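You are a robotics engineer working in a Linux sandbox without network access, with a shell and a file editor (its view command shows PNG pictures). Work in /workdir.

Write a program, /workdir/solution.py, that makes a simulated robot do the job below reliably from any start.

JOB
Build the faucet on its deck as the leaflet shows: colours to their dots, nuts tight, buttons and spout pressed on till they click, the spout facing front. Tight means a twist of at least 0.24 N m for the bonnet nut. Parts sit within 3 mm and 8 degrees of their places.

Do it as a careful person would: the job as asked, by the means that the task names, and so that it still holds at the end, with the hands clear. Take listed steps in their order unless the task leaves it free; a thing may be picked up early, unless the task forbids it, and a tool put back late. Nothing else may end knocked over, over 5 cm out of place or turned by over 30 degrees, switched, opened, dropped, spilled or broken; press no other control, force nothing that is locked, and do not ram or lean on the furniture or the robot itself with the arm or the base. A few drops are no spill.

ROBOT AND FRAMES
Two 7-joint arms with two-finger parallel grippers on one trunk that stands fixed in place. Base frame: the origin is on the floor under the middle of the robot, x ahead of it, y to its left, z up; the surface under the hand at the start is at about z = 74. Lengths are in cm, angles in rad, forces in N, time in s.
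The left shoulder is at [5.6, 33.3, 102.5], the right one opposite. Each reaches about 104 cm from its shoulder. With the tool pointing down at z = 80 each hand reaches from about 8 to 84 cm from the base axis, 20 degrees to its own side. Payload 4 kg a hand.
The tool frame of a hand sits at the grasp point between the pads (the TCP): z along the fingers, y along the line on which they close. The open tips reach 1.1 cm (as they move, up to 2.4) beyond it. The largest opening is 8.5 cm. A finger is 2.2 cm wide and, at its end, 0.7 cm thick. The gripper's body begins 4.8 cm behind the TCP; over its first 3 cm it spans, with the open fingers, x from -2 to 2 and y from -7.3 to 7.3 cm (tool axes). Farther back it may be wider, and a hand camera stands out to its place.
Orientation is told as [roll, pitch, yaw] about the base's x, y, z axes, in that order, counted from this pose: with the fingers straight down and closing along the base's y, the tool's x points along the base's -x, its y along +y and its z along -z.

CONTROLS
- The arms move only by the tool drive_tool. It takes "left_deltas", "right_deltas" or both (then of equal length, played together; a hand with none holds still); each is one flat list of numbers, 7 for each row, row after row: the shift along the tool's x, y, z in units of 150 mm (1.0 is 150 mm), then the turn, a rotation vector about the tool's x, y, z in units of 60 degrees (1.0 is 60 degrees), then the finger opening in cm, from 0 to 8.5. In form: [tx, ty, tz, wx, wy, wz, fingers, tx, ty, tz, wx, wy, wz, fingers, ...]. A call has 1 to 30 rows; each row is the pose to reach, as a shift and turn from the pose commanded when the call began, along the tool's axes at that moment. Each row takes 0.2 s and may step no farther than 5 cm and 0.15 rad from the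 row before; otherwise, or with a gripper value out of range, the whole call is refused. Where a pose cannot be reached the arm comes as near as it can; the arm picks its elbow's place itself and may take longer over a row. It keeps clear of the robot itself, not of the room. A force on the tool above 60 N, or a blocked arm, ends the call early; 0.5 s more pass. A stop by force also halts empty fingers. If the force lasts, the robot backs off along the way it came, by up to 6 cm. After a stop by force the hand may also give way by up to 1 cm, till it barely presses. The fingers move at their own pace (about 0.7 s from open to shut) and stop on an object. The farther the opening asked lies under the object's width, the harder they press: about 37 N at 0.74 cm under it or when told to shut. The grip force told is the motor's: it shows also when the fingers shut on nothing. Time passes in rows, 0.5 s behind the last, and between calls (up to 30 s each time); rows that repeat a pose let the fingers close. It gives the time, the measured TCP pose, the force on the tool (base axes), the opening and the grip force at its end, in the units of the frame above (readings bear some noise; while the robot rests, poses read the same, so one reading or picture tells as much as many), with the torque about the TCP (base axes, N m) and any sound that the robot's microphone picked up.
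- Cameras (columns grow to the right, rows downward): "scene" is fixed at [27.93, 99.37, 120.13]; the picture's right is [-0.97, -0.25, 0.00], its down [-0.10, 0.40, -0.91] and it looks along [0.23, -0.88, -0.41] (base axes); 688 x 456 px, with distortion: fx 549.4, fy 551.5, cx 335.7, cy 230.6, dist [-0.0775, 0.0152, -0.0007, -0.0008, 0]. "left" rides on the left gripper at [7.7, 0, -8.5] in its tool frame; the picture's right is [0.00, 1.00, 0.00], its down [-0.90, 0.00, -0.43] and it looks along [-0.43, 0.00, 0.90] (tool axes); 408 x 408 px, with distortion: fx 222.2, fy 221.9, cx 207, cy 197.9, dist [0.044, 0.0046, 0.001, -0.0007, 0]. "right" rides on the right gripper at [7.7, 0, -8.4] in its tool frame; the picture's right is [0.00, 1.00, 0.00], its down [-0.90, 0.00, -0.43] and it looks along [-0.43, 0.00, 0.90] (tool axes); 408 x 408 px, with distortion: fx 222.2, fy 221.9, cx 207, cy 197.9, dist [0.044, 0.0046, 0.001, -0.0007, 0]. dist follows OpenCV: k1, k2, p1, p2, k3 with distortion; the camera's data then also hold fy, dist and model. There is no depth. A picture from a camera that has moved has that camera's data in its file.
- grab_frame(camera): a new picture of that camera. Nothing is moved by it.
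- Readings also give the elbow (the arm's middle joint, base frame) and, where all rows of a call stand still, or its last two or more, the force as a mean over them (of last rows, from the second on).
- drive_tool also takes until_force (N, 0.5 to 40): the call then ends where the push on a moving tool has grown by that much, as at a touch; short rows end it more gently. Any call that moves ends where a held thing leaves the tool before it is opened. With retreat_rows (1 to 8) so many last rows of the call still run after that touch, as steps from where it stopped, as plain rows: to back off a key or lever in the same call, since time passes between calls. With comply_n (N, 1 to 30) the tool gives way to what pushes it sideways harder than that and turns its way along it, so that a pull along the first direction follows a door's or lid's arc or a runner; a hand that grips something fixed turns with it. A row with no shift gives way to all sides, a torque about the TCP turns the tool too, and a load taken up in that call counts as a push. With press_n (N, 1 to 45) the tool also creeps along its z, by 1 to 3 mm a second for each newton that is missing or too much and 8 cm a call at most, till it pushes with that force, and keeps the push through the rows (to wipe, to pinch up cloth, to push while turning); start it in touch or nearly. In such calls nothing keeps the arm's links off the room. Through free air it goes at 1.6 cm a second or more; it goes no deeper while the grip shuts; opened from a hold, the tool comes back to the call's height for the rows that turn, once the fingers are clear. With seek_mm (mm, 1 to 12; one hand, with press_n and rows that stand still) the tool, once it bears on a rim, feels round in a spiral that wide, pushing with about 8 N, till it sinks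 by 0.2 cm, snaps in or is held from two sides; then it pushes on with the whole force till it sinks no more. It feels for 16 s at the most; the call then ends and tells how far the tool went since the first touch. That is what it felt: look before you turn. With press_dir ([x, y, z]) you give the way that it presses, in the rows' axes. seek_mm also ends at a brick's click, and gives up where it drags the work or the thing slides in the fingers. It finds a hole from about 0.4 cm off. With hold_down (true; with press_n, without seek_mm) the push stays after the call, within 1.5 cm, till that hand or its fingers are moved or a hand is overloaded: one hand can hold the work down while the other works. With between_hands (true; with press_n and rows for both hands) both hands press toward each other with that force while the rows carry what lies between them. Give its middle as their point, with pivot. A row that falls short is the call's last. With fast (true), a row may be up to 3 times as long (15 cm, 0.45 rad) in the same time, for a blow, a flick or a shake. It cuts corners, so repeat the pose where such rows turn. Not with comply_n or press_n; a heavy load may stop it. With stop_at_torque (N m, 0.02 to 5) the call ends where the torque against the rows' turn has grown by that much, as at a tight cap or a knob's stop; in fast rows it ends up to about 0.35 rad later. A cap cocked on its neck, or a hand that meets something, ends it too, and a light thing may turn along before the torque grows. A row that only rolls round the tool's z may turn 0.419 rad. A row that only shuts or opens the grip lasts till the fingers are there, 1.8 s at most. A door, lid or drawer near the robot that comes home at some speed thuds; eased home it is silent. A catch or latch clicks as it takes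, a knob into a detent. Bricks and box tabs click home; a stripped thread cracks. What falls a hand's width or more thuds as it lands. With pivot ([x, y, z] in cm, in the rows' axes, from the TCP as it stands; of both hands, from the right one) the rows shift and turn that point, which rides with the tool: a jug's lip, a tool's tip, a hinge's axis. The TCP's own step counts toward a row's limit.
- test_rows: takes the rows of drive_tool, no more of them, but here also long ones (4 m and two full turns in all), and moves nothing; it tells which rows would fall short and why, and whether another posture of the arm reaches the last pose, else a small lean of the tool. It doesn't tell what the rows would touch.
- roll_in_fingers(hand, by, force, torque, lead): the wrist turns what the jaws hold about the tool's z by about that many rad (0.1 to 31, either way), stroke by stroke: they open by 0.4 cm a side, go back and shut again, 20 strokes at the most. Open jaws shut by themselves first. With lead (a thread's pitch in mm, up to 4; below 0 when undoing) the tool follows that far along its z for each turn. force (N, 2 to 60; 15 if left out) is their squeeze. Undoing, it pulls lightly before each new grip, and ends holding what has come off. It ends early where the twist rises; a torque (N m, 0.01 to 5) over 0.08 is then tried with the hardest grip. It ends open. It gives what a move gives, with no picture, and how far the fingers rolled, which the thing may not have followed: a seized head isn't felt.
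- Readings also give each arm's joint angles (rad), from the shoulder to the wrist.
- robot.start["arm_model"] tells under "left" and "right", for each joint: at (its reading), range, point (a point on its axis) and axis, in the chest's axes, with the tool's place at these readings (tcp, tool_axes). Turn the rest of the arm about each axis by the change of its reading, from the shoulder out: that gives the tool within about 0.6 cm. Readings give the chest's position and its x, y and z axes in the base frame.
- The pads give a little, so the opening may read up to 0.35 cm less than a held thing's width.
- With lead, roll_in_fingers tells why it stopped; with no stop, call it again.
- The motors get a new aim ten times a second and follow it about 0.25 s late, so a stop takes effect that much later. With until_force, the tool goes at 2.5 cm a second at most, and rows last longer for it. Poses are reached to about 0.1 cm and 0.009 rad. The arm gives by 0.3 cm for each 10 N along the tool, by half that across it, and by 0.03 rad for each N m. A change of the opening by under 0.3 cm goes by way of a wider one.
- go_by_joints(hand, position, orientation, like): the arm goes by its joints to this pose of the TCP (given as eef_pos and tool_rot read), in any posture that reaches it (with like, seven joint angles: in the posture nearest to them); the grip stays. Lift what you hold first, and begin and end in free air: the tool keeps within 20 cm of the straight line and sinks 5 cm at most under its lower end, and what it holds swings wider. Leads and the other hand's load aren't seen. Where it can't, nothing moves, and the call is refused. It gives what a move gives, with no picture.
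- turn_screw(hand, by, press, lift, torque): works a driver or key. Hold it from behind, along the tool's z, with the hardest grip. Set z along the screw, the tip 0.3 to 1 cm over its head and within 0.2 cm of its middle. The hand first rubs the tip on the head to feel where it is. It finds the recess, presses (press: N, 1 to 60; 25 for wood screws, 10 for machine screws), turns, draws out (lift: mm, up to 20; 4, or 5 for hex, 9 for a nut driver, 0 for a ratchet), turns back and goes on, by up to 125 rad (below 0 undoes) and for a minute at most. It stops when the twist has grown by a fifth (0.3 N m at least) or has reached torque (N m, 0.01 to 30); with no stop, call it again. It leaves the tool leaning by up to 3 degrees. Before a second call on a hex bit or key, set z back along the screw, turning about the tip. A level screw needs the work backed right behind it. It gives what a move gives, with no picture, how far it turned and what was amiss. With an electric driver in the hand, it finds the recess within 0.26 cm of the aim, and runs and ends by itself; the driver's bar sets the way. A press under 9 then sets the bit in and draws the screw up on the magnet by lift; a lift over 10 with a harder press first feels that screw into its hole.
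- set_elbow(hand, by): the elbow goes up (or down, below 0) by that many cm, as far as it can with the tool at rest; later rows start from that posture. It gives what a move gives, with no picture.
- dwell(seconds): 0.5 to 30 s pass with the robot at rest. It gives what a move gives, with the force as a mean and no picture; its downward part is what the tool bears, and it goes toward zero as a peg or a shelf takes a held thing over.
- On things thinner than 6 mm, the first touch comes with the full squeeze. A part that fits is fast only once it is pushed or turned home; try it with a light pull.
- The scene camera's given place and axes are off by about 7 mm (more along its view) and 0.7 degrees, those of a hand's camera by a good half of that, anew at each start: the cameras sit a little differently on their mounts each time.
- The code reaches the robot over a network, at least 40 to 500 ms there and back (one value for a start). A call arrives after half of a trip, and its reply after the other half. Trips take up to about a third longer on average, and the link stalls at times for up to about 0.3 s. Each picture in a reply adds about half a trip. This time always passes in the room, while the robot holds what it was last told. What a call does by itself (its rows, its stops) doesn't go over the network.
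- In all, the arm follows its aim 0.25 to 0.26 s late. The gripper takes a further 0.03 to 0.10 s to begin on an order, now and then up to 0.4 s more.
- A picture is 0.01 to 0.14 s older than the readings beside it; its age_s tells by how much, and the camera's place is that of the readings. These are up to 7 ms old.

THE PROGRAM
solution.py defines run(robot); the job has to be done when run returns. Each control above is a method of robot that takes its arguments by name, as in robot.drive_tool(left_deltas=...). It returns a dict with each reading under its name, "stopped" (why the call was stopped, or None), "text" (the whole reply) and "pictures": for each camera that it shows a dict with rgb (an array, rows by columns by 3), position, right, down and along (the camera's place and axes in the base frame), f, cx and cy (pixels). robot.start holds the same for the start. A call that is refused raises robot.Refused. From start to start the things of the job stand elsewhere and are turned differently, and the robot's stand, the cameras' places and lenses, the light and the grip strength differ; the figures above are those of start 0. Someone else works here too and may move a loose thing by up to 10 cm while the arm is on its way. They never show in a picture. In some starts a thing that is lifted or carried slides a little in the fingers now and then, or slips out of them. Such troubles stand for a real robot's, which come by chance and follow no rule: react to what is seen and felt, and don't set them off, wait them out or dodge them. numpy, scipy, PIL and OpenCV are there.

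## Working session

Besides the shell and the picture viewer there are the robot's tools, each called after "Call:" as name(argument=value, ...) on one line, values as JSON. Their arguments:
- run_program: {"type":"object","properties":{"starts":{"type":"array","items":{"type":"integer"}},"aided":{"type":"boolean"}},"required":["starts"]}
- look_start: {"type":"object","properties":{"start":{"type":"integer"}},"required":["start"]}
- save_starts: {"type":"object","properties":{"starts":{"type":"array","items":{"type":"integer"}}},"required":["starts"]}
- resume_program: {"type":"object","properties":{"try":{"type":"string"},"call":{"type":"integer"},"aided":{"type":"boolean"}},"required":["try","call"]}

Start 0 reads:
time_s: 0.0
left_eef_pos: [44.34, 31.46, 107.16]
left_tool_rot: [0.0, -0.002, 0.0]
left_force: [-0.3, -0.9, 0.2]
left_torque: [-0.01, 0.02, -0.01]
left_width: 8.5
left_gripper_force: 0.1
left_joint angles: [-0.864, 0.511, -1.426, 1.552, 0.506, 1.517, 2.569]
left_elbow: [18.25, 48.91, 139.6]
right_eef_pos: [43.14, -15.88, 105.31]
right_tool_rot: [0.0, 0.0, 0.0]
right_force: [0.0, -0.1, -0.2]
right_torque: [0.02, -0.01, 0.03]
right_width: 8.52
right_gripper_force: 0.1
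right_joint angles: [-0.126, 0.335, -0.77, 1.532, 0.236, 1.37, 2.478]
right_elbow: [19.16, -35.23, 142.23]
chest position: [0.0, 0.01, 102.48]
chest axes: [[1.0, 0.0, 0.0], [0.0, 1.0, 0.0], [0.0, 0.0, 1.0]]
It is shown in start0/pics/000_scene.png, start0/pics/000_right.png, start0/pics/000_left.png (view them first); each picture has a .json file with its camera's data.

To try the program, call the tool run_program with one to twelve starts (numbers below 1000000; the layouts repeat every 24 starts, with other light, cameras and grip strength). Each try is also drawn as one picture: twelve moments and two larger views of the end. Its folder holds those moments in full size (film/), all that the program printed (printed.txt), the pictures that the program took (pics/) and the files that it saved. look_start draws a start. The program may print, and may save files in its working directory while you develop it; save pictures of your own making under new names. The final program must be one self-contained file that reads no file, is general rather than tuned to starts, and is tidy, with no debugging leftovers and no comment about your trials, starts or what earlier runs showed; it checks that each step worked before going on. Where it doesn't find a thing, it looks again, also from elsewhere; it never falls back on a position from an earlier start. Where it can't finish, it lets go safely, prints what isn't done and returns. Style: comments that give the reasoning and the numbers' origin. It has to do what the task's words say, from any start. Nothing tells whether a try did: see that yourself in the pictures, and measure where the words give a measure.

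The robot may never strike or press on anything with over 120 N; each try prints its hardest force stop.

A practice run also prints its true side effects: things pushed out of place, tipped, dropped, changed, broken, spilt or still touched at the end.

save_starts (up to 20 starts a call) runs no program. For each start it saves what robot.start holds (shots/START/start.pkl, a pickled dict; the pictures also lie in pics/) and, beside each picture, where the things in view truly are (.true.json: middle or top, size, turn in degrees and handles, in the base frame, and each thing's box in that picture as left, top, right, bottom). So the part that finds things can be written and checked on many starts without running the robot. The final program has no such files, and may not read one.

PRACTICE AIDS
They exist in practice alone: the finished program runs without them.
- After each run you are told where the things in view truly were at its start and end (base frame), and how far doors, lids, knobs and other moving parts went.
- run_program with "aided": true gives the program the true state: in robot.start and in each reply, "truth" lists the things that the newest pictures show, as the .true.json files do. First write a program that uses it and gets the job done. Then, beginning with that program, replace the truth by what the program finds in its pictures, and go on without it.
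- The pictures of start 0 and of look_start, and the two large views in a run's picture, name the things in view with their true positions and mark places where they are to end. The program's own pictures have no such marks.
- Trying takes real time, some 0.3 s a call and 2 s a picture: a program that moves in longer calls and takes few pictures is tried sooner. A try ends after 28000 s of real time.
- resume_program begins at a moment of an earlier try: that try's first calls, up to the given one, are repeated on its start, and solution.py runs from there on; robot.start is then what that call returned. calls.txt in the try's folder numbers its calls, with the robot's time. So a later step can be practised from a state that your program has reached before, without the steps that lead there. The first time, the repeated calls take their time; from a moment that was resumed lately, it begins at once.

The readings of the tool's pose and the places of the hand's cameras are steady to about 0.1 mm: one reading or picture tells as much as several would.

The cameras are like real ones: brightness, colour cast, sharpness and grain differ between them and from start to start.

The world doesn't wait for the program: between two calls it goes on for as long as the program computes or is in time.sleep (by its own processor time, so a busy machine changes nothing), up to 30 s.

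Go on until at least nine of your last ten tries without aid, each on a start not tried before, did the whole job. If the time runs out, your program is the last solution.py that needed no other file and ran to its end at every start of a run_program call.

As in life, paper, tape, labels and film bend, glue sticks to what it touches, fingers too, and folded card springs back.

```bash
cd /workdir; ls -laR . | head -50; cat start0/pics/*.json; nproc; free -g; python3 -c "import numpy, scipy, cv2, PIL; print(numpy.__version__, scipy.__version__, cv2.__version__, PIL.__version__)"; python3 --version
```

```text
.:
total 16
drwxr-xr-x  4 agent agent 4096 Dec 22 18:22 .
drwxr-xr-x 22 root  root  4096 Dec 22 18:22 ..
drwxr-xr-x  2 agent agent 4096 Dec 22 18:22 pics
drwxr-xr-x  3 agent agent 4096 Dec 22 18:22 start0

./pics:
total 8
drwxr-xr-x 2 agent agent 4096 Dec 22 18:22 .
drwxr-xr-x 4 agent agent 4096 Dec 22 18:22 ..

./start0:
total 12
drwxr-xr-x 3 agent agent 4096 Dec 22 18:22 .
drwxr-xr-x 4 agent agent 4096 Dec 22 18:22 ..
drwxr-xr-x 2 agent agent 4096 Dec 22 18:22 pics

./start0/pics:
total 852
drwxr-xr-x 2 agent agent   4096 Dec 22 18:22 .
drwxr-xr-x 3 agent agent   4096 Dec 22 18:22 ..
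-rw-r--r-- 1 agent agent    270 Jan  1  1970 000_left.json
-rw-r--r-- 1 agent agent 205225 Jan  1  1970 000_left.png
-rw-r--r-- 1 agent agent    271 Jan  1  1970 000_right.json
-rw-r--r-- 1 agent agent 207834 Jan  1  1970 000_right.png
-rw-r--r-- 1 agent agent    275 Jan  1  1970 000_scene.json
-rw-r--r-- 1 agent agent 430993 Jan  1  1970 000_scene.png
{"position": [36.66, 31.48, 115.65], "right": [-0.0014, 1.0, -0.0006], "down": [0.9022, 0.0015, 0.4313], "along": [0.4313, 0.0001, -0.9022], "f": 222.2, "cx": 207.0, "cy": 197.9, "fy": 221.9, "dist": [0.044, 0.0046, 0.001, -0.0007, 0], "model": "radial", "age_s": 0.042}{"position": [35.48, -15.81, 113.77], "right": [-0.0001, 1.0, 0.0004], "down": [0.9026, -0.0002, 0.4304], "along": [0.4304, 0.0004, -0.9026], "f": 222.2, "cx": 207.0, "cy": 197.9, "fy": 221.9, "dist": [0.044, 0.0046, 0.001, -0.0007, 0], "model": "radial", "age_s": 0.035}{"position": [27.93, 99.37, 120.13], "right": [-0.9687, -0.2481, 0.0], "down": [-0.1025, 0.4001, -0.9107], "along": [0.226, -0.8822, -0.413], "f": 549.4, "cx": 335.7, "cy": 230.6, "fy": 551.5, "dist": [-0.0775, 0.0152, -0.0007, -0.0008, 0], "model": "radial", "age_s": 0.051}2
               total        used        free      shared  buff/cache   available
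Mem:               3           0           3           0           0           3
Swap:              0           0           0
2.3.5 1.16.1 4.12.0 12.3.0
Python 3.13.15
```

View /workdir/start0/pics/000_scene.png

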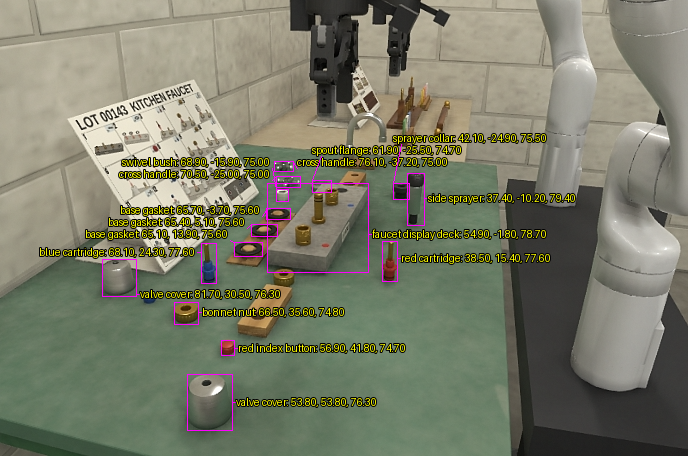

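View /workdir/start0/pics/000_right.png

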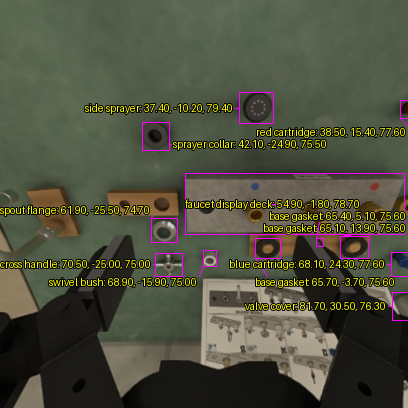

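View /workdir/start0/pics/000_left.png

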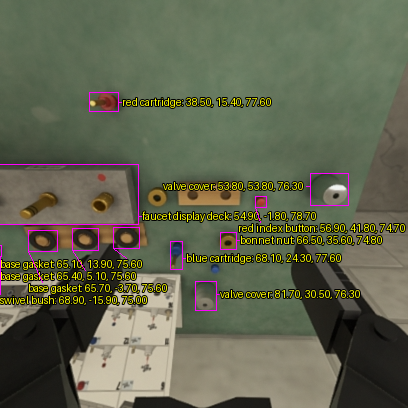

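Call:
save_starts(starts=[0,1,2,3,4,5,6,7,8,9,10,11])

```text
shots/0: start.pkl, pics/000_scene.true.json, pics/000_right.true.json, pics/000_left.true.json
shots/1: start.pkl, pics/000_scene.true.json, pics/000_right.true.json, pics/000_left.true.json
shots/2: start.pkl, pics/000_scene.true.json, pics/000_right.true.json, pics/000_left.true.json
shots/3: start.pkl, pics/000_scene.true.json, pics/000_right.true.json, pics/000_left.true.json
shots/4: start.pkl, pics/000_scene.true.json, pics/000_right.true.json, pics/000_left.true.json
shots/5: start.pkl, pics/000_scene.true.json, pics/000_right.true.json, pics/000_left.true.json
shots/6: start.pkl, pics/000_scene.true.json, pics/000_right.true.json, pics/000_left.true.json
shots/7: start.pkl, pics/000_scene.true.json, pics/000_right.true.json, pics/000_left.true.json
shots/8: start.pkl, pics/000_scene.true.json, pics/000_right.true.json, pics/000_left.true.json
shots/9: start.pkl, pics/000_scene.true.json, pics/000_right.true.json, pics/000_left.true.json
shots/10: start.pkl, pics/000_scene.true.json, pics/000_right.true.json, pics/000_left.true.json
shots/11: start.pkl, pics/000_scene.true.json, pics/000_right.true.json, pics/000_left.true.json
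```

Call:
save_starts(starts=[12,13,14,15,16,17,18,19,20,21,22,23])

```text
shots/12: start.pkl, pics/000_scene.true.json, pics/000_right.true.json, pics/000_left.true.json
shots/13: start.pkl, pics/000_scene.true.json, pics/000_right.true.json, pics/000_left.true.json
shots/14: start.pkl, pics/000_scene.true.json, pics/000_right.true.json, pics/000_left.true.json
shots/15: start.pkl, pics/000_scene.true.json, pics/000_right.true.json, pics/000_left.true.json
shots/16: start.pkl, pics/000_scene.true.json, pics/000_right.true.json, pics/000_left.true.json
shots/17: start.pkl, pics/000_scene.true.json, pics/000_right.true.json, pics/000_left.true.json
shots/18: start.pkl, pics/000_scene.true.json, pics/000_right.true.json, pics/000_left.true.json
shots/19: start.pkl, pics/000_scene.true.json, pics/000_right.true.json, pics/000_left.true.json
shots/20: start.pkl, pics/000_scene.true.json, pics/000_right.true.json, pics/000_left.true.json
shots/21: start.pkl, pics/000_scene.true.json, pics/000_right.true.json, pics/000_left.true.json
shots/22: start.pkl, pics/000_scene.true.json, pics/000_right.true.json, pics/000_left.true.json
shots/23: start.pkl, pics/000_scene.true.json, pics/000_right.true.json, pics/000_left.true.json
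```

```bash
cd /workdir; ls -R shots/0; cat shots/0/pics/000_scene.true.json; echo; cat shots/0/pics/000_right.true.json; python3 -c "
import pickle
s=pickle.load(open('shots/0/start.pkl','rb'))
for k,v in s.items():
    if k!='pictures': print(k, v)
for k,v in s['pictures'].items(): print(k, {a:(b if a!='rgb' else b.shape) for a,b in v.items()})
"
```

```text
shots/0:
pics
start.pkl

shots/0/pics:
000_left.json
000_left.png
000_left.true.json
000_right.json
000_right.png
000_right.true.json
000_scene.json
000_scene.png
000_scene.true.json
{"time_s": 0.0, "things": [{"name": "faucet display deck", "centre": [54.9, -1.8, 78.7], "size": [37.0, 11.0, 9.4], "yaw": -90.0, "tilt": 0, "foot_top_z": [74.0, 83.4], "box": [267, 183, 368, 272]}, {"name": "base gasket", "centre": [65.1, 13.9, 75.6], "size": [5.2, 5.2, 0.4], "yaw": -88.0, "tilt": 0, "foot_top_z": [75.4, 75.8], "box": [234, 242, 262, 256]}, {"name": "base gasket", "centre": [65.4, 5.1, 75.6], "size": [5.2, 5.2, 0.4], "yaw": -88.0, "tilt": 0, "foot_top_z": [75.4, 75.8], "box": [251, 224, 277, 236]}, {"name": "base gasket", "centre": [65.7, -3.7, 75.6], "size": [5.2, 5.2, 0.4], "yaw": -88.0, "tilt": 0, "foot_top_z": [75.4, 75.8], "box": [266, 208, 290, 219]}, {"name": "red cartridge", "centre": [38.5, 15.4, 77.6], "size": [2.6, 2.6, 7.1], "yaw": 116.0, "tilt": 0, "foot_top_z": [74.0, 81.1], "box": [382, 241, 397, 281]}, {"name": "valve cover", "centre": [53.8, 53.8, 76.3], "size": [5.2, 5.2, 4.7], "yaw": -70.0, "tilt": 0, "foot_top_z": [74.0, 78.7], "box": [187, 374, 232, 430]}, {"name": "cross handle", "centre": [70.5, -25.0, 75.0], "size": [6.0, 6.0, 2.0], "yaw": -90.0, "tilt": 0, "foot_top_z": [74.0, 76.0], "box": [276, 176, 300, 187]}, {"name": "blue cartridge", "centre": [68.1, 24.3, 77.6], "size": [2.6, 2.6, 7.1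], "yaw": -55.0, "tilt": 0, "foot_top_z": [74.0, 81.1], "box": [201, 243, 216, 283]}, {"name": "valve cover", "centre": [81.7, 30.5, 76.3], "size": [5.2, 5.2, 4.7], "yaw": -52.0, "tilt": 0, "foot_top_z": [74.0, 78.7], "box": [102, 259, 136, 296]}, {"name": "cross handle", "centre": [76.1, -37.2, 75.0], "size": [6.0, 6.0, 2.0], "yaw": -16.0, "tilt": 0, "foot_top_z": [74.0, 76.0], "box": [274, 161, 293, 171]}, {"name": "spout flange", "centre": [61.9, -25.5, 74.7], "size": [5.2, 5.2, 1.4], "yaw": -95.0, "tilt": 0, "foot_top_z": [74.0, 75.4], "box": [312, 180, 331, 192]}, {"name": "swivel bush", "centre": [68.9, -15.9, 75.0], "size": [2.8, 2.8, 2.0], "yaw": 102.0, "tilt": 0, "foot_top_z": [74.0, 76.0], "box": [276, 189, 288, 201]}, {"name": "sprayer collar", "centre": [42.1, -24.9, 75.5], "size": [4.2, 4.2, 3.0], "yaw": -77.0, "tilt": 0, "foot_top_z": [74.0, 77.0], "box": [393, 183, 409, 199]}, {"name": "side sprayer", "centre": [37.4, -10.2, 79.4], "size": [3.5, 3.5, 10.8], "yaw": -65.0, "tilt": 0, "foot_top_z": [74.0, 84.8], "box": [407, 173, 424, 225]}, {"name": "bonnet nut", "centre": [66.5, 35.6, 74.8], "size": [3.6, 3.6, 1.6], "yaw": 73.0, "tilt": 0, "foot_top_z": [74.0, 75.6], "box": [174, 302, 198, 324]}, {"name": "red index button", "centre": [56.9, 41.8, 74.7], "size": [1.9, 1.9, 1.4], "yaw": 90.0, "tilt": 0, "foot_top_z": [74.0, 75.3], "box": [221, 340, 234, 355]}]}
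{"time_s": 0.0, "things": [{"name": "faucet display deck", "centre": [54.9, -1.8, 78.7], "size": [37.0, 11.0, 9.4], "yaw": -90.0, "tilt": 0, "foot_top_z": [74.0, 83.4], "box": [185, 173, 404, 234]}, {"name": "base gasket", "centre": [65.1, 13.9, 75.6], "size": [5.2, 5.2, 0.4], "yaw": -88.0, "tilt": 0, "foot_top_z": [75.4, 75.8], "box": [340, 236, 368, 258]}, {"name": "base gasket", "centre": [65.4, 5.1, 75.6], "size": [5.2, 5.2, 0.4], "yaw": -88.0, "tilt": 0, "foot_top_z": [75.4, 75.8], "box": [316, 238, 323, 246]}, {"name": "base gasket", "centre": [65.7, -3.7, 75.6], "size": [5.2, 5.2, 0.4], "yaw": -88.0, "tilt": 0, "foot_top_z": [75.4, 75.8], "box": [255, 238, 280, 258]}, {"name": "red cartridge", "centre": [38.5, 15.4, 77.6], "size": [2.6, 2.6, 7.1], "yaw": 116.0, "tilt": 0, "foot_top_z": [74.0, 81.1], "box": [400, 100, 419, 118]}, {"name": "valve cover", "centre": [53.8, 53.8, 76.3], "size": [5.2, 5.2, 4.7], "yaw": -70.0, "tilt": 0, "foot_top_z": [74.0, 78.7]}, {"name": "cross handle", "centre": [70.5, -25.0, 75.0], "size": [6.0, 6.0, 2.0], "yaw": -90.0, "tilt": 0, "foot_top_z": [74.0, 76.0], "box": [155, 253, 182, 276]}, {"name": "blue cartridge", "centre": [68.1, 24.3, 77.6], "size": [2.6, 2.6, 7.1], "yaw": -55.0, "tilt": 0, "foot_top_z": [74.0, 81.1], "box": [391, 252, 418, 276]}, {"name": "valve cover", "centre": [81.7, 30.5, 76.3], "size": [5.2, 5.2, 4.7], "yaw": -52.0, "tilt": 0, "foot_top_z": [74.0, 78.7], "box": [392, 292, 420, 320]}, {"name": "cross handle", "centre": [76.1, -37.2, 75.0], "size": [6.0, 6.0, 2.0], "yaw": -16.0, "tilt": 0, "foot_top_z": [74.0, 76.0]}, {"name": "spout flange", "centre": [61.9, -25.5, 74.7], "size": [5.2, 5.2, 1.4], "yaw": -95.0, "tilt": 0, "foot_top_z": [74.0, 75.4], "box": [151, 218, 177, 242]}, {"name": "swivel bush", "centre":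 [68.9, -15.9, 75.0], "size": [2.8, 2.8, 2.0], "yaw": 102.0, "tilt": 0, "foot_top_z": [74.0, 76.0], "box": [203, 250, 216, 266]}, {"name": "sprayer collar", "centre": [42.1, -24.9, 75.5], "size": [4.2, 4.2, 3.0], "yaw": -77.0, "tilt": 0, "foot_top_z": [74.0, 77.0], "box": [142, 122, 169, 150]}, {"name": "side sprayer", "centre": [37.4, -10.2, 79.4], "size": [3.5, 3.5, 10.8], "yaw": -65.0, "tilt": 0, "foot_top_z": [74.0, 84.8], "box": [239, 92, 273, 123]}, {"name": "bonnet nut", "centre": [66.5, 35.6, 74.8], "size": [3.6, 3.6, 1.6], "yaw": 73.0, "tilt": 0, "foot_top_z": [74.0, 75.6]}, {"name": "red index button", "centre": [56.9, 41.8, 74.7], "size": [1.9, 1.9, 1.4], "yaw": 90.0, "tilt": 0, "foot_top_z": [74.0, 75.3]}]}stopped None
text time_s: 0.0
left_eef_pos: [44.34, 31.46, 107.16]
left_tool_rot: [0.0, -0.002, 0.0]
left_force: [-0.3, -0.9, 0.2]
left_torque: [-0.01, 0.02, -0.01]
left_width: 8.5
left_gripper_force: 0.1
left_joint angles: [-0.864, 0.511, -1.426, 1.552, 0.506, 1.517, 2.569]
left_elbow: [18.25, 48.91, 139.6]
right_eef_pos: [43.14, -15.88, 105.31]
right_tool_rot: [0.0, 0.0, 0.0]
right_force: [0.0, -0.1, -0.2]
right_torque: [0.02, -0.01, 0.03]
right_width: 8.52
right_gripper_force: 0.1
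right_joint angles: [-0.126, 0.335, -0.77, 1.532, 0.236, 1.37, 2.478]
right_elbow: [19.16, -35.23, 142.23]
chest position: [0.0, 0.01, 102.48]
chest axes: [[1.0, 0.0, 0.0], [0.0, 1.0, 0.0], [0.0, 0.0, 1.0]]
time_s 0.0
left_eef_pos [44.34, 31.46, 107.16]
left_tool_rot [0.0, -0.002, 0.0]
left_force [-0.3, -0.9, 0.2]
left_torque [-0.01, 0.02, -0.01]
left_width 8.5
left_gripper_force 0.1
left_joint angles [-0.864, 0.511, -1.426, 1.552, 0.506, 1.517, 2.569]
left_elbow [18.25, 48.91, 139.6]
right_eef_pos [43.14, -15.88, 105.31]
right_tool_rot [0.0, 0.0, 0.0]
right_force [0.0, -0.1, -0.2]
right_torque [0.02, -0.01, 0.03]
right_width 8.52
right_gripper_force 0.1
right_joint angles [-0.126, 0.335, -0.77, 1.532, 0.236, 1.37, 2.478]
right_elbow [19.16, -35.23, 142.23]
chest position [0.0, 0.01, 102.48]
chest axes [[1.0, 0.0, 0.0], [0.0, 1.0, 0.0], [0.0, 0.0, 1.0]]
arm_model {'left': {'at': [-0.86376, 0.51138, -1.42611, 1.55107, 0.50667, 1.51599, 2.56982], 'range': [[-3.05433, 3.05433], [-2.19911, 2.19911], [-3.05433, 3.05433], [0.03491, 2.53073], [-3.05433, 3.05433], [-2.04204, 2.04204], [-3.05433, 3.05433]], 'point': [[6.0, 33.0, -12.84], [5.59, 33.35, 0.0], [11.79, 41.59, 18.35], [18.19, 48.94, 37.0], [35.42, 37.22, 36.2], [44.31, 31.48, 35.63], [44.32, 31.46, 18.89]], 'axis': [[0.0, 0.0, -1.0], [-0.7603, 0.6495, 0.0], [0.3179, 0.3721, 0.8721], [0.4509, 0.7498, -0.4843], [0.8402, -0.5397, -0.0533], [0.5404, 0.8414, 0.0003], [0.0013, -0.0005, -1.0]], 'slides': [False, False, False, False, False, False, False], 'tcp': [44.34, 31.45, 4.68], 'tool_axes': [[-1.0, -0.0008, -0.0013], [-0.0008, 1.0, -0.0005], [0.0013, -0.0005, -1.0]]}, 'right': {'at': [-0.12636, 0.33563, -0.77056, 1.5317, 0.23632, 1.36956, 2.47767], 'range': [[-3.05433, 3.05433], [-2.19911, 2.19911], [-3.05433, 3.05433],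 [0.03491, 2.53073], [-3.05433, 3.05433], [-2.04204, 2.04204], [-3.05433, 3.05433]], 'point': [[6.0, -33.0, -12.84], [5.93, -33.53, 0.0], [12.73, -35.04, 19.86], [19.24, -35.4, 39.88], [34.97, -22.32, 35.87], [43.14, -15.91, 33.76], [43.14, -15.89, 17.02]], 'axis': [[0.0, 0.0, 1.0], [0.126, 0.992, 0.0], [-0.3267, 0.0415, -0.9442], [-0.562, 0.7947, 0.2294], [-0.7721, -0.6035, 0.1992], [-0.6159, 0.7878, 0.0], [-0.0006, -0.0004, 1.0]], 'slides': [False, False, False, False, False, False, False], 'tcp': [43.15, -15.88, 2.81], 'tool_axes': [[-1.0, 0.0004, -0.0006], [0.0004, 1.0, 0.0004], [0.0006, 0.0004, -1.0]]}}
scene {'position': array([ 27.93,  99.37, 120.13]), 'right': array([-0.9687, -0.2481,  0.    ]), 'down': array([-0.1025,  0.4001, -0.9107]), 'along': array([ 0.226 , -0.8822, -0.413 ]), 'f': 549.4, 'cx': 335.7, 'cy': 230.6, 'fy': 551.5, 'dist': array([-0.0775,  0.0152, -0.0007, -0.0008,  0.    ]), 'model': 'radial', 'age_s': 0.051, 'rgb': (456, 688, 3)}
right {'position': array([ 35.48, -15.81, 113.77]), 'right': array([-1.e-04,  1.e+00,  4.e-04]), 'down': array([ 9.026e-01, -2.000e-04,  4.304e-01]), 'along': array([ 4.304e-01,  4.000e-04, -9.026e-01]), 'f': 222.2, 'cx': 207.0, 'cy': 197.9, 'fy': 221.9, 'dist': array([ 0.044 ,  0.0046,  0.001 , -0.0007,  0.    ]), 'model': 'radial', 'age_s': 0.035, 'rgb': (408, 408, 3)}
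left {'position': array([ 36.66,  31.48, 115.65]), 'right': array([-1.4e-03,  1.0e+00, -6.0e-04]), 'down': array([0.9022, 0.0015, 0.4313]), 'along': array([ 4.313e-01,  1.000e-04, -9.022e-01]), 'f': 222.2, 'cx': 207.0, 'cy': 197.9, 'fy': 221.9, 'dist': array([ 0.044 ,  0.0046,  0.001 , -0.0007,  0.    ]), 'model': 'radial', 'age_s': 0.042, 'rgb': (408, 408, 3)}
```

```bash
cd /workdir; mkdir -p v; python3 -c "
import cv2
im=cv2.imread('shots/0/pics/000_scene.png')
cv2.imwrite('v/a.png',cv2.resize(im,None,fx=2.2,fy=2.2,interpolation=cv2.INTER_CUBIC))
import numpy as np
a=cv2.imread('shots/0/pics/000_right.png');b=cv2.imread('shots/0/pics/000_left.png')
cv2.imwrite('v/b.png',cv2.resize(np.hstack([a,b]),None,fx=2.2,fy=2.2,interpolation=cv2.INTER_CUBIC))
"
```

```text
(no output)
```

View /workdir/v/a.png

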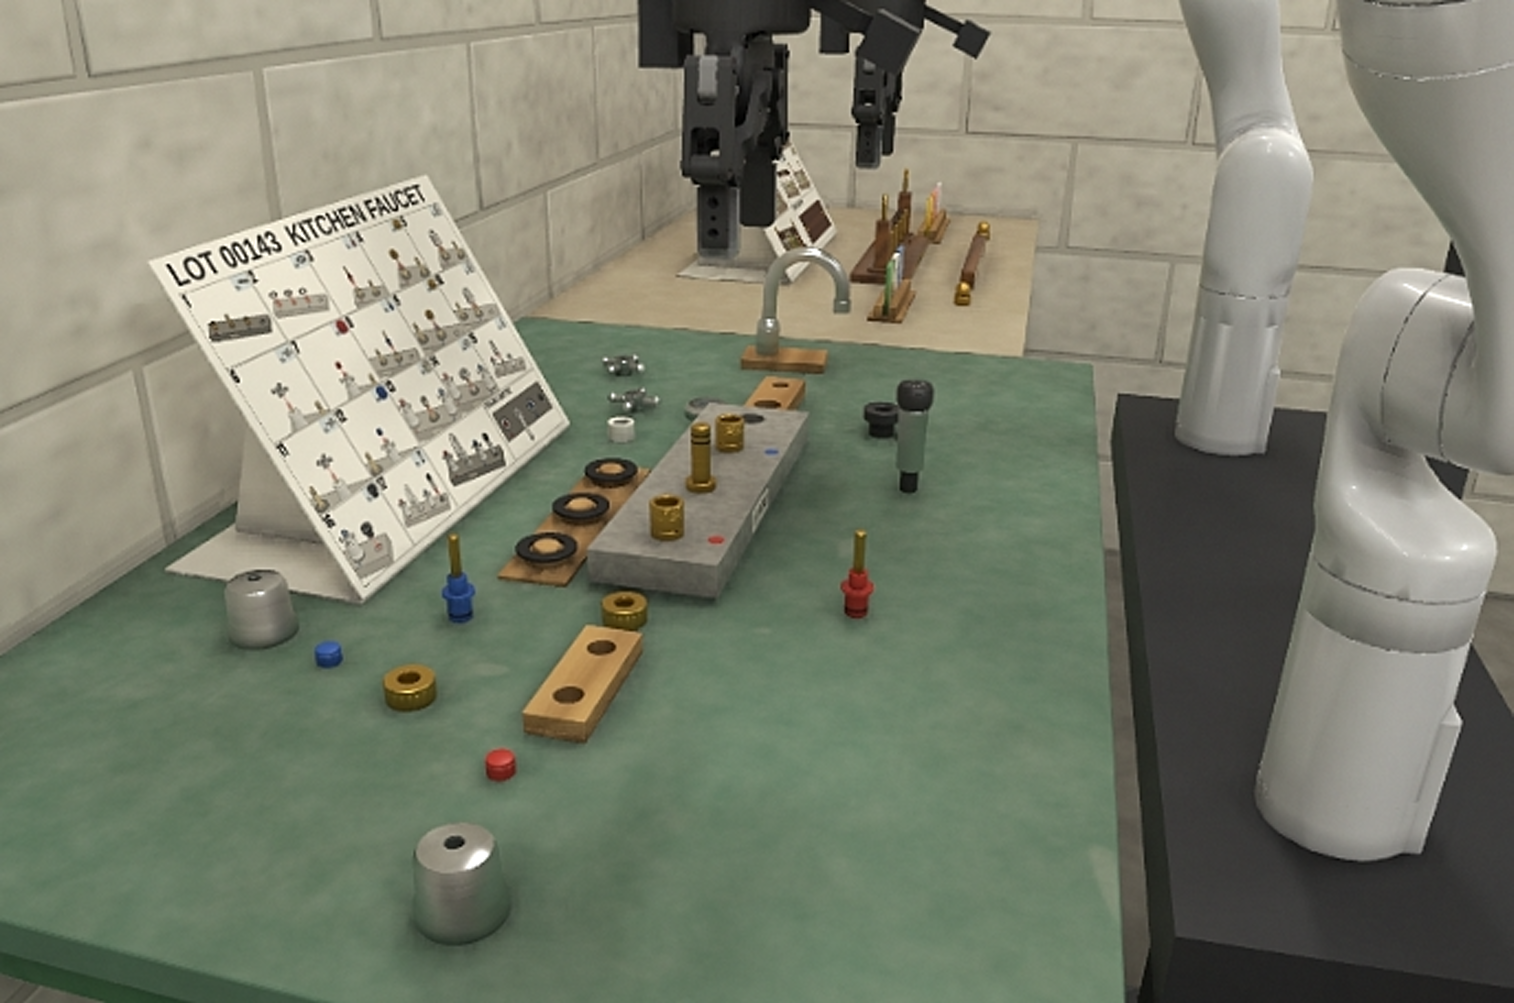

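View /workdir/v/b.png

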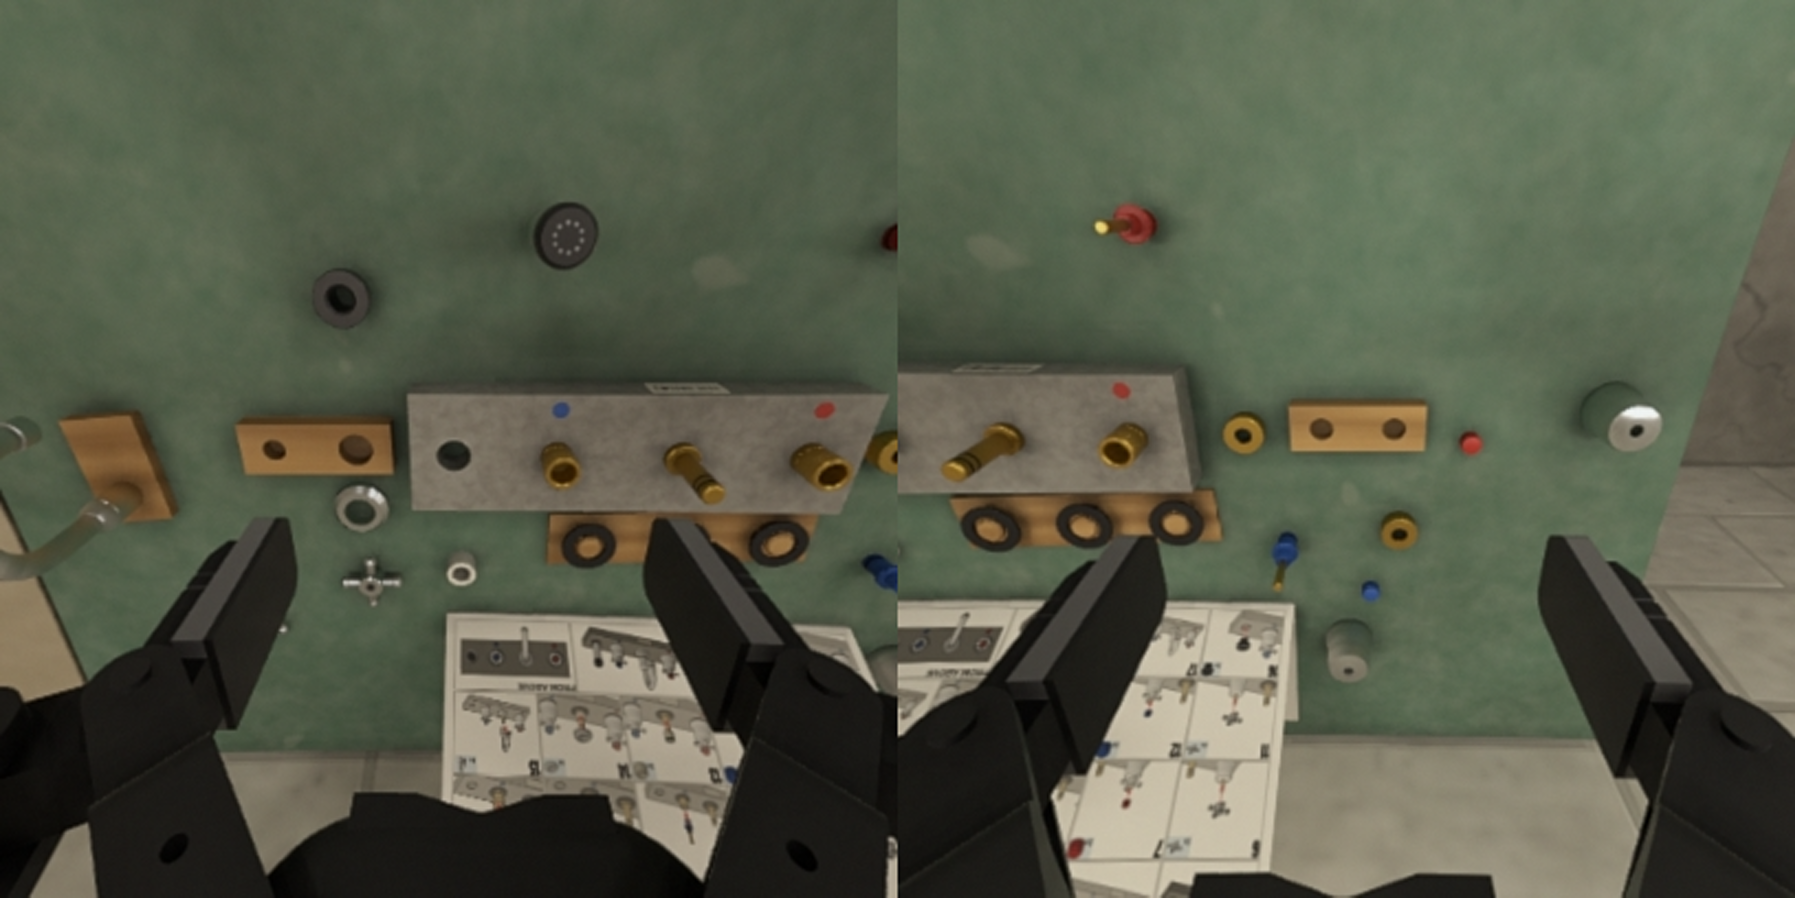

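```bash
cd /workdir; python3 -c "
import cv2,numpy as np
for g in range(4):
    ims=[]
    for s in range(g*6,g*6+6):
        im=cv2.imread(f'shots/{s}/pics/000_scene.png')
        cv2.putText(im,str(s),(10,30),0,1,(0,0,255),2)
        ims.append(im)
    print([i.shape for i in ims])
    H=max(i.shape[0] for i in ims);W=max(i.shape[1] for i in ims)
    ims=[cv2.copyMakeBorder(i,0,H-i.shape[0],0,W-i.shape[1],0) for i in ims]
    cv2.imwrite(f'v/g{g}.png',np.vstack([np.hstack(ims[:2]),np.hstack(ims[2:4]),np.hstack(ims[4:])]))
"
```

```text
[(456, 688, 3), (456, 688, 3), (456, 688, 3), (456, 688, 3), (456, 688, 3), (456, 688, 3)]
[(456, 688, 3), (456, 688, 3), (456, 688, 3), (456, 688, 3), (456, 688, 3), (456, 688, 3)]
[(456, 688, 3), (456, 688, 3), (456, 688, 3), (456, 688, 3), (456, 688, 3), (456, 688, 3)]
[(456, 688, 3), (456, 688, 3), (456, 688, 3), (456, 688, 3), (456, 688, 3), (456, 688, 3)]
```

View /workdir/v/g0.png

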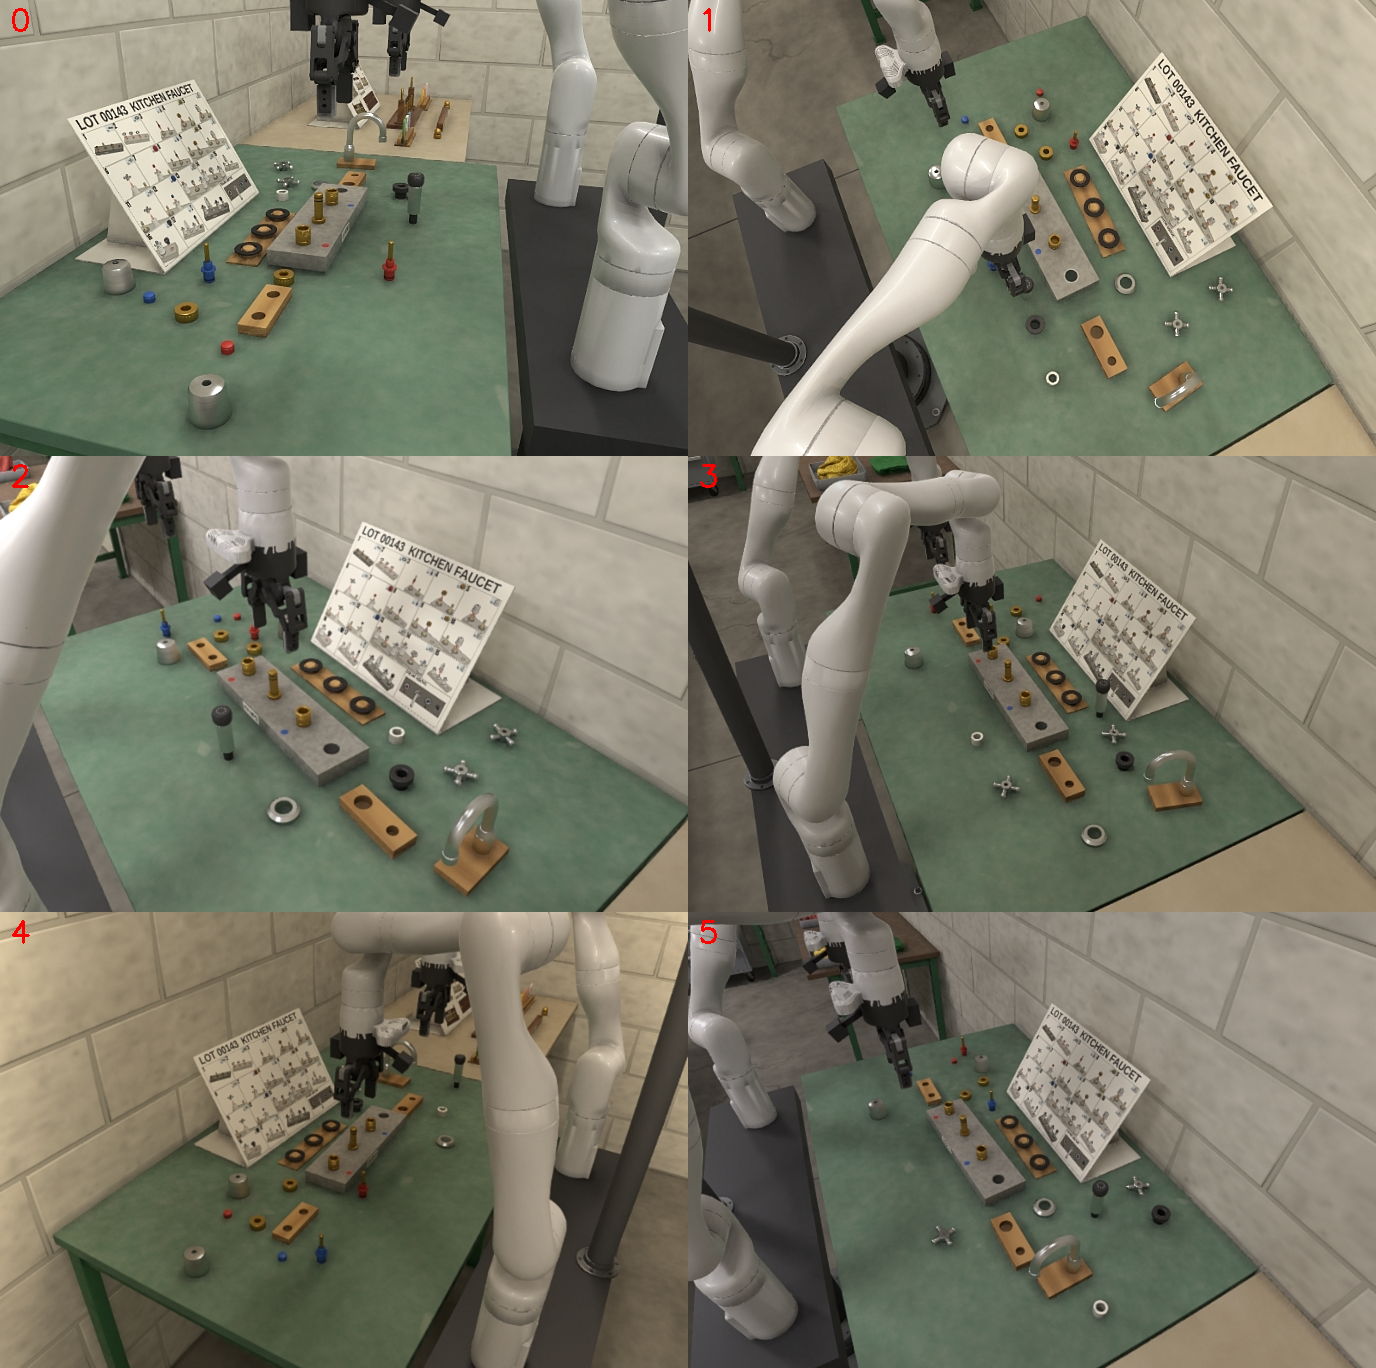

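View /workdir/v/g1.png

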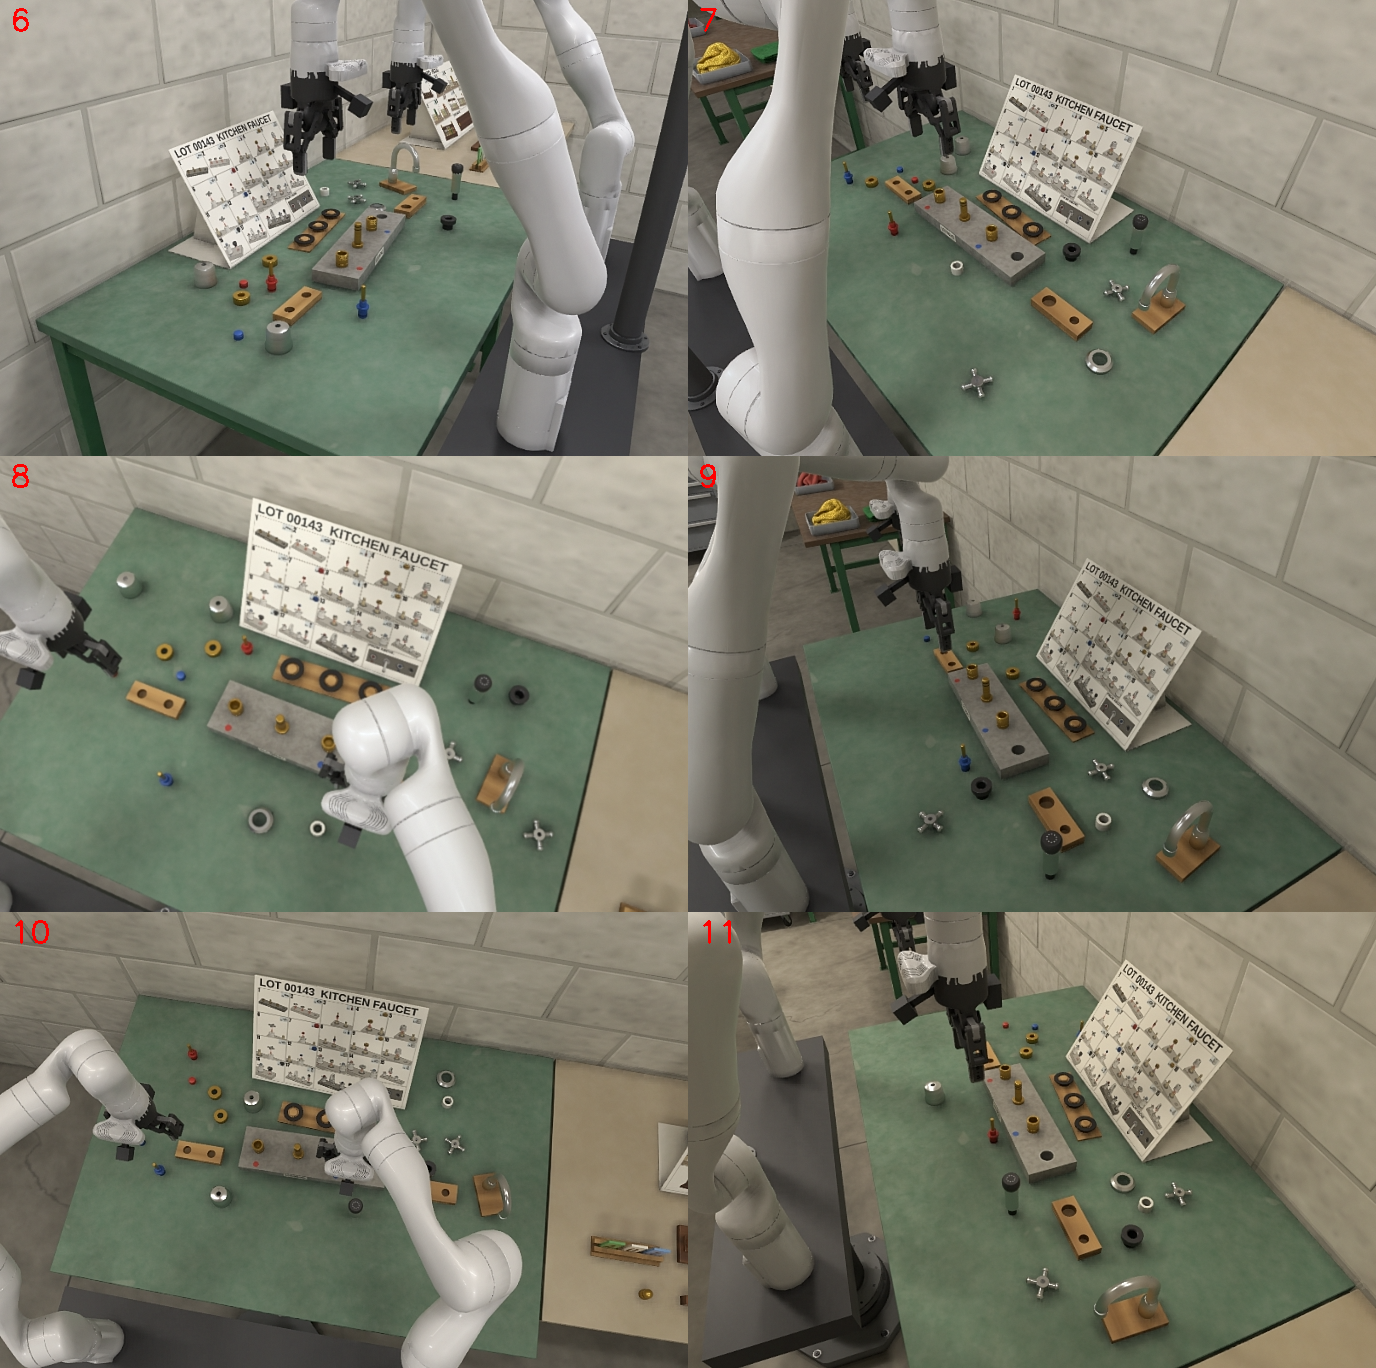

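```bash
cd /workdir; cat > tab.py <<'E'
import json,glob,collections,pickle
import numpy as np
allt=collections.defaultdict(list)
for s in range(24):
    th={}
    for c in ['scene','right','left']:
        for t in json.load(open(f'shots/{s}/pics/000_{c}.true.json'))['things']:
            th[(t['name'],tuple(t['centre']))]=t
    st=pickle.load(open(f'shots/{s}/start.pkl','rb'))
    print(s,len(th),st['left_eef_pos'],st['right_eef_pos'],st['chest position'],[ (t['centre'],t['yaw']) for k,t in th.items() if 'deck' in k[0]], st['pictures']['left']['f'],st['pictures']['right']['f'],st['pictures']['left']['rgb'].shape)
    for k,t in th.items(): allt[k[0]].append((s,t))
for n,l in allt.items():
    c=np.array([t['centre'] for s,t in l])
    print(n,len(l),c.min(0),c.max(0),set(tuple(t['size']) for s,t in l),set(t['tilt'] for s,t in l), set(k for s,t in l for k in t))
for n,l in allt.items():
    if 'spout' in n and 'flange' not in n: print([(s,t['centre'],t['yaw']) for s,t in l])
import matplotlib
E
python3 tab.py; pip list 2>/dev/null
```

```text
0 16 [44.34, 31.46, 107.16] [43.14, -15.88, 105.31] [0.0, 0.01, 102.48] [([54.9, -1.8, 78.7], -90.0)] 222.2 222.2 (408, 408, 3)
1 16 [46.47, 28.14, 101.24] [44.75, -10.5, 105.54] [0.0, -0.01, 102.48] [([60.4, 3.5, 78.7], -89.0)] 222.2 222.2 (408, 408, 3)
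2 16 [49.78, 21.75, 106.04] [51.76, -16.54, 99.43] [-0.01, 0.01, 102.46] [([57.5, -8.5, 78.7], -90.0)] 222.2 222.2 (408, 408, 3)
3 16 [47.0, 27.24, 101.52] [45.51, -6.55, 101.75] [-0.01, -0.0, 102.49] [([56.5, 0.0, 78.7], -89.0)] 222.2 222.2 (408, 408, 3)
4 16 [42.24, 18.16, 106.96] [42.49, -17.62, 110.02] [0.01, 0.0, 102.48] [([56.8, -11.8, 78.7], -89.0)] 222.2 222.2 (408, 408, 3)
5 16 [41.3, 20.15, 108.34] [42.71, -16.98, 109.78] [0.02, 0.0, 102.48] [([57.7, -8.2, 78.7], -86.0)] 222.2 222.2 (408, 408, 3)
6 16 [46.72, 27.79, 109.0] [50.71, -19.55, 103.65] [0.0, -0.0, 102.46] [([55.0, -8.0, 78.7], -83.0)] 222.2 222.2 (408, 408, 3)
7 16 [52.65, 36.1, 101.4] [45.08, -9.01, 109.23] [0.01, -0.0, 102.48] [([58.1, -2.0, 78.7], -89.0)] 222.2 222.2 (408, 408, 3)
8 16 [49.86, 21.6, 105.87] [46.87, -27.54, 103.84] [0.0, 0.0, 102.47] [([58.5, -10.4, 78.7], -91.0)] 222.2 222.2 (408, 408, 3)
9 16 [49.86, 21.63, 103.03] [44.85, -10.1, 102.99] [0.01, 0.01, 102.48] [([56.5, -6.2, 78.7], -93.0)] 222.2 222.2 (408, 408, 3)
10 16 [49.2, 23.11, 106.01] [51.24, -18.1, 100.16] [0.0, 0.01, 102.46] [([58.3, -8.0, 78.7], -89.0)] 222.2 222.2 (408, 408, 3)
11 16 [43.22, 15.67, 105.98] [45.35, -29.94, 109.73] [-0.01, 0.01, 102.49] [([61.0, -11.3, 78.7], -90.0)] 222.2 222.2 (408, 408, 3)
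12 16 [43.36, 15.32, 106.01] [47.73, -26.03, 100.52] [-0.01, -0.0, 102.48] [([59.7, -10.3, 78.7], -89.0)] 222.2 222.2 (408, 408, 3)
13 16 [42.1, 18.48, 108.31] [44.67, -10.84, 108.49] [-0.01, 0.0, 102.49] [([57.2, -4.3, 78.7], -89.0)] 222.2 222.2 (408, 408, 3)
14 16 [44.56, 11.29, 109.29] [46.32, -28.44, 108.74] [-0.0, -0.0, 102.48] [([58.3, -18.0, 78.7], -91.0)] 222.2 222.2 (408, 408, 3)
15 16 [52.58, 23.7, 101.91] [48.61, -24.35, 107.05] [0.01, -0.0, 102.48] [([58.2, -9.9, 78.7], -92.0)] 222.2 222.2 (408, 408, 3)
16 16 [43.71, 14.25, 106.95] [40.76, -21.29, 109.63] [0.01, -0.0, 102.5] [([56.6, -7.4, 78.7], -90.0)] 222.2 222.2 (408, 408, 3)
17 16 [49.35, 22.73, 103.46] [50.61, -19.7, 103.99] [-0.02, 0.0, 102.48] [([55.5, -3.3, 78.7], -89.0)] 222.2 222.2 (408, 408, 3)
18 16 [44.47, 31.28, 105.75] [37.53, -2.61, 108.67] [-0.0, 0.01, 102.49] [([62.9, -4.7, 78.7], -93.0)] 222.2 222.2 (408, 408, 3)
19 16 [47.96, 44.89, 106.01] [45.79, -3.99, 99.21] [0.01, -0.0, 102.48] [([59.0, 4.0, 78.7], -93.0)] 222.2 222.2 (408, 408, 3)
20 16 [44.62, 31.05, 105.89] [52.63, -13.52, 99.03] [0.0, 0.01, 102.48] [([55.7, -2.7, 78.7], -87.0)] 222.2 222.2 (408, 408, 3)
21 16 [42.77, 33.57, 105.79] [45.47, -6.85, 101.97] [-0.01, 0.01, 102.47] [([62.4, -1.3, 78.7], -89.0)] 222.2 222.2 (408, 408, 3)
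22 16 [42.19, 34.29, 108.95] [53.18, -11.09, 99.89] [-0.0, 0.01, 102.47] [([57.5, 1.5, 78.7], -90.0)] 222.2 222.2 (408, 408, 3)
23 16 [49.9, 21.52, 106.27] [44.35, -12.09, 108.79] [-0.01, -0.01, 102.47] [([54.7, -7.5, 78.7], -95.0)] 222.2 222.2 (408, 408, 3)
faucet display deck 24 [ 54.7 -18.   78.7] [62.9  4.  78.7] {(37.0, 11.0, 9.4)} {0} {'yaw', 'box', 'size', 'tilt', 'name', 'foot_top_z', 'centre'}
base gasket 72 [ 65.1 -30.8  75.6] [76.6 18.1 75.6] {(5.2, 5.2, 0.4)} {0} {'yaw', 'box', 'size', 'tilt', 'name', 'foot_top_z', 'centre'}
red cartridge 24 [ 38.5 -14.7  77.6] [82.7 60.5 77.6] {(2.6, 2.6, 7.1)} {0} {'yaw', 'box', 'size', 'tilt', 'name', 'foot_top_z', 'centre'}
valve cover 48 [35.7 -7.6 76.3] [88.7 53.8 76.3] {(5.2, 5.2, 4.7)} {0} {'yaw', 'box', 'size', 'tilt', 'name', 'foot_top_z', 'centre'}
cross handle 46 [ 32.3 -62.3  75. ] [ 91.5 -13.2  75. ] {(6.0, 6.0, 2.0)} {0} {'yaw', 'box', 'size', 'tilt', 'name', 'foot_top_z', 'centre'}
blue cartridge 24 [ 36.8 -18.   77.6] [89.8 44.2 77.6] {(2.6, 2.6, 7.1)} {0} {'yaw', 'box', 'size', 'tilt', 'name', 'foot_top_z', 'centre'}
spout flange 24 [ 36.  -53.3  74.7] [86.9 -4.4 74.7] {(5.2, 5.2, 1.4)} {0} {'yaw', 'box', 'size', 'tilt', 'name', 'foot_top_z', 'centre'}
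swivel bush 24 [ 42.2 -60.   75. ] [89.  -8.4 75. ] {(2.8, 2.8, 2.0)} {0} {'yaw', 'box', 'size', 'tilt', 'name', 'foot_top_z', 'centre'}
sprayer collar 24 [ 34.6 -53.2  75.5] [88.2 -3.5 75.5] {(4.2, 4.2, 3.0)} {0} {'yaw', 'box', 'size', 'tilt', 'name', 'foot_top_z', 'centre'}
side sprayer 24 [ 32.9 -71.5  79.4] [87.9 -5.9 79.4] {(3.5, 3.5, 10.8)} {0} {'yaw', 'box', 'size', 'tilt', 'name', 'foot_top_z', 'centre'}
bonnet nut 25 [50.4 10.8 74.8] [77.8 37.8 74.8] {(3.6, 3.6, 1.6)} {0} {'yaw', 'box', 'size', 'tilt', 'name', 'foot_top_z', 'centre'}
red index button 24 [56.9 19.9 74.7] [82.4 44.5 74.7] {(1.9, 1.9, 1.4)} {0} {'yaw', 'box', 'size', 'tilt', 'name', 'foot_top_z', 'centre'}
blue index button 1 [51.7 31.6 74.7] [51.7 31.6 74.7] {(1.9, 1.9, 1.4)} {0} {'yaw', 'box', 'size', 'tilt', 'name', 'foot_top_z', 'centre'}Traceback (most recent call last):
  File "/workdir/tab.py", line 17, in <module>
    import matplotlib
ModuleNotFoundError: No module named 'matplotlib'
```

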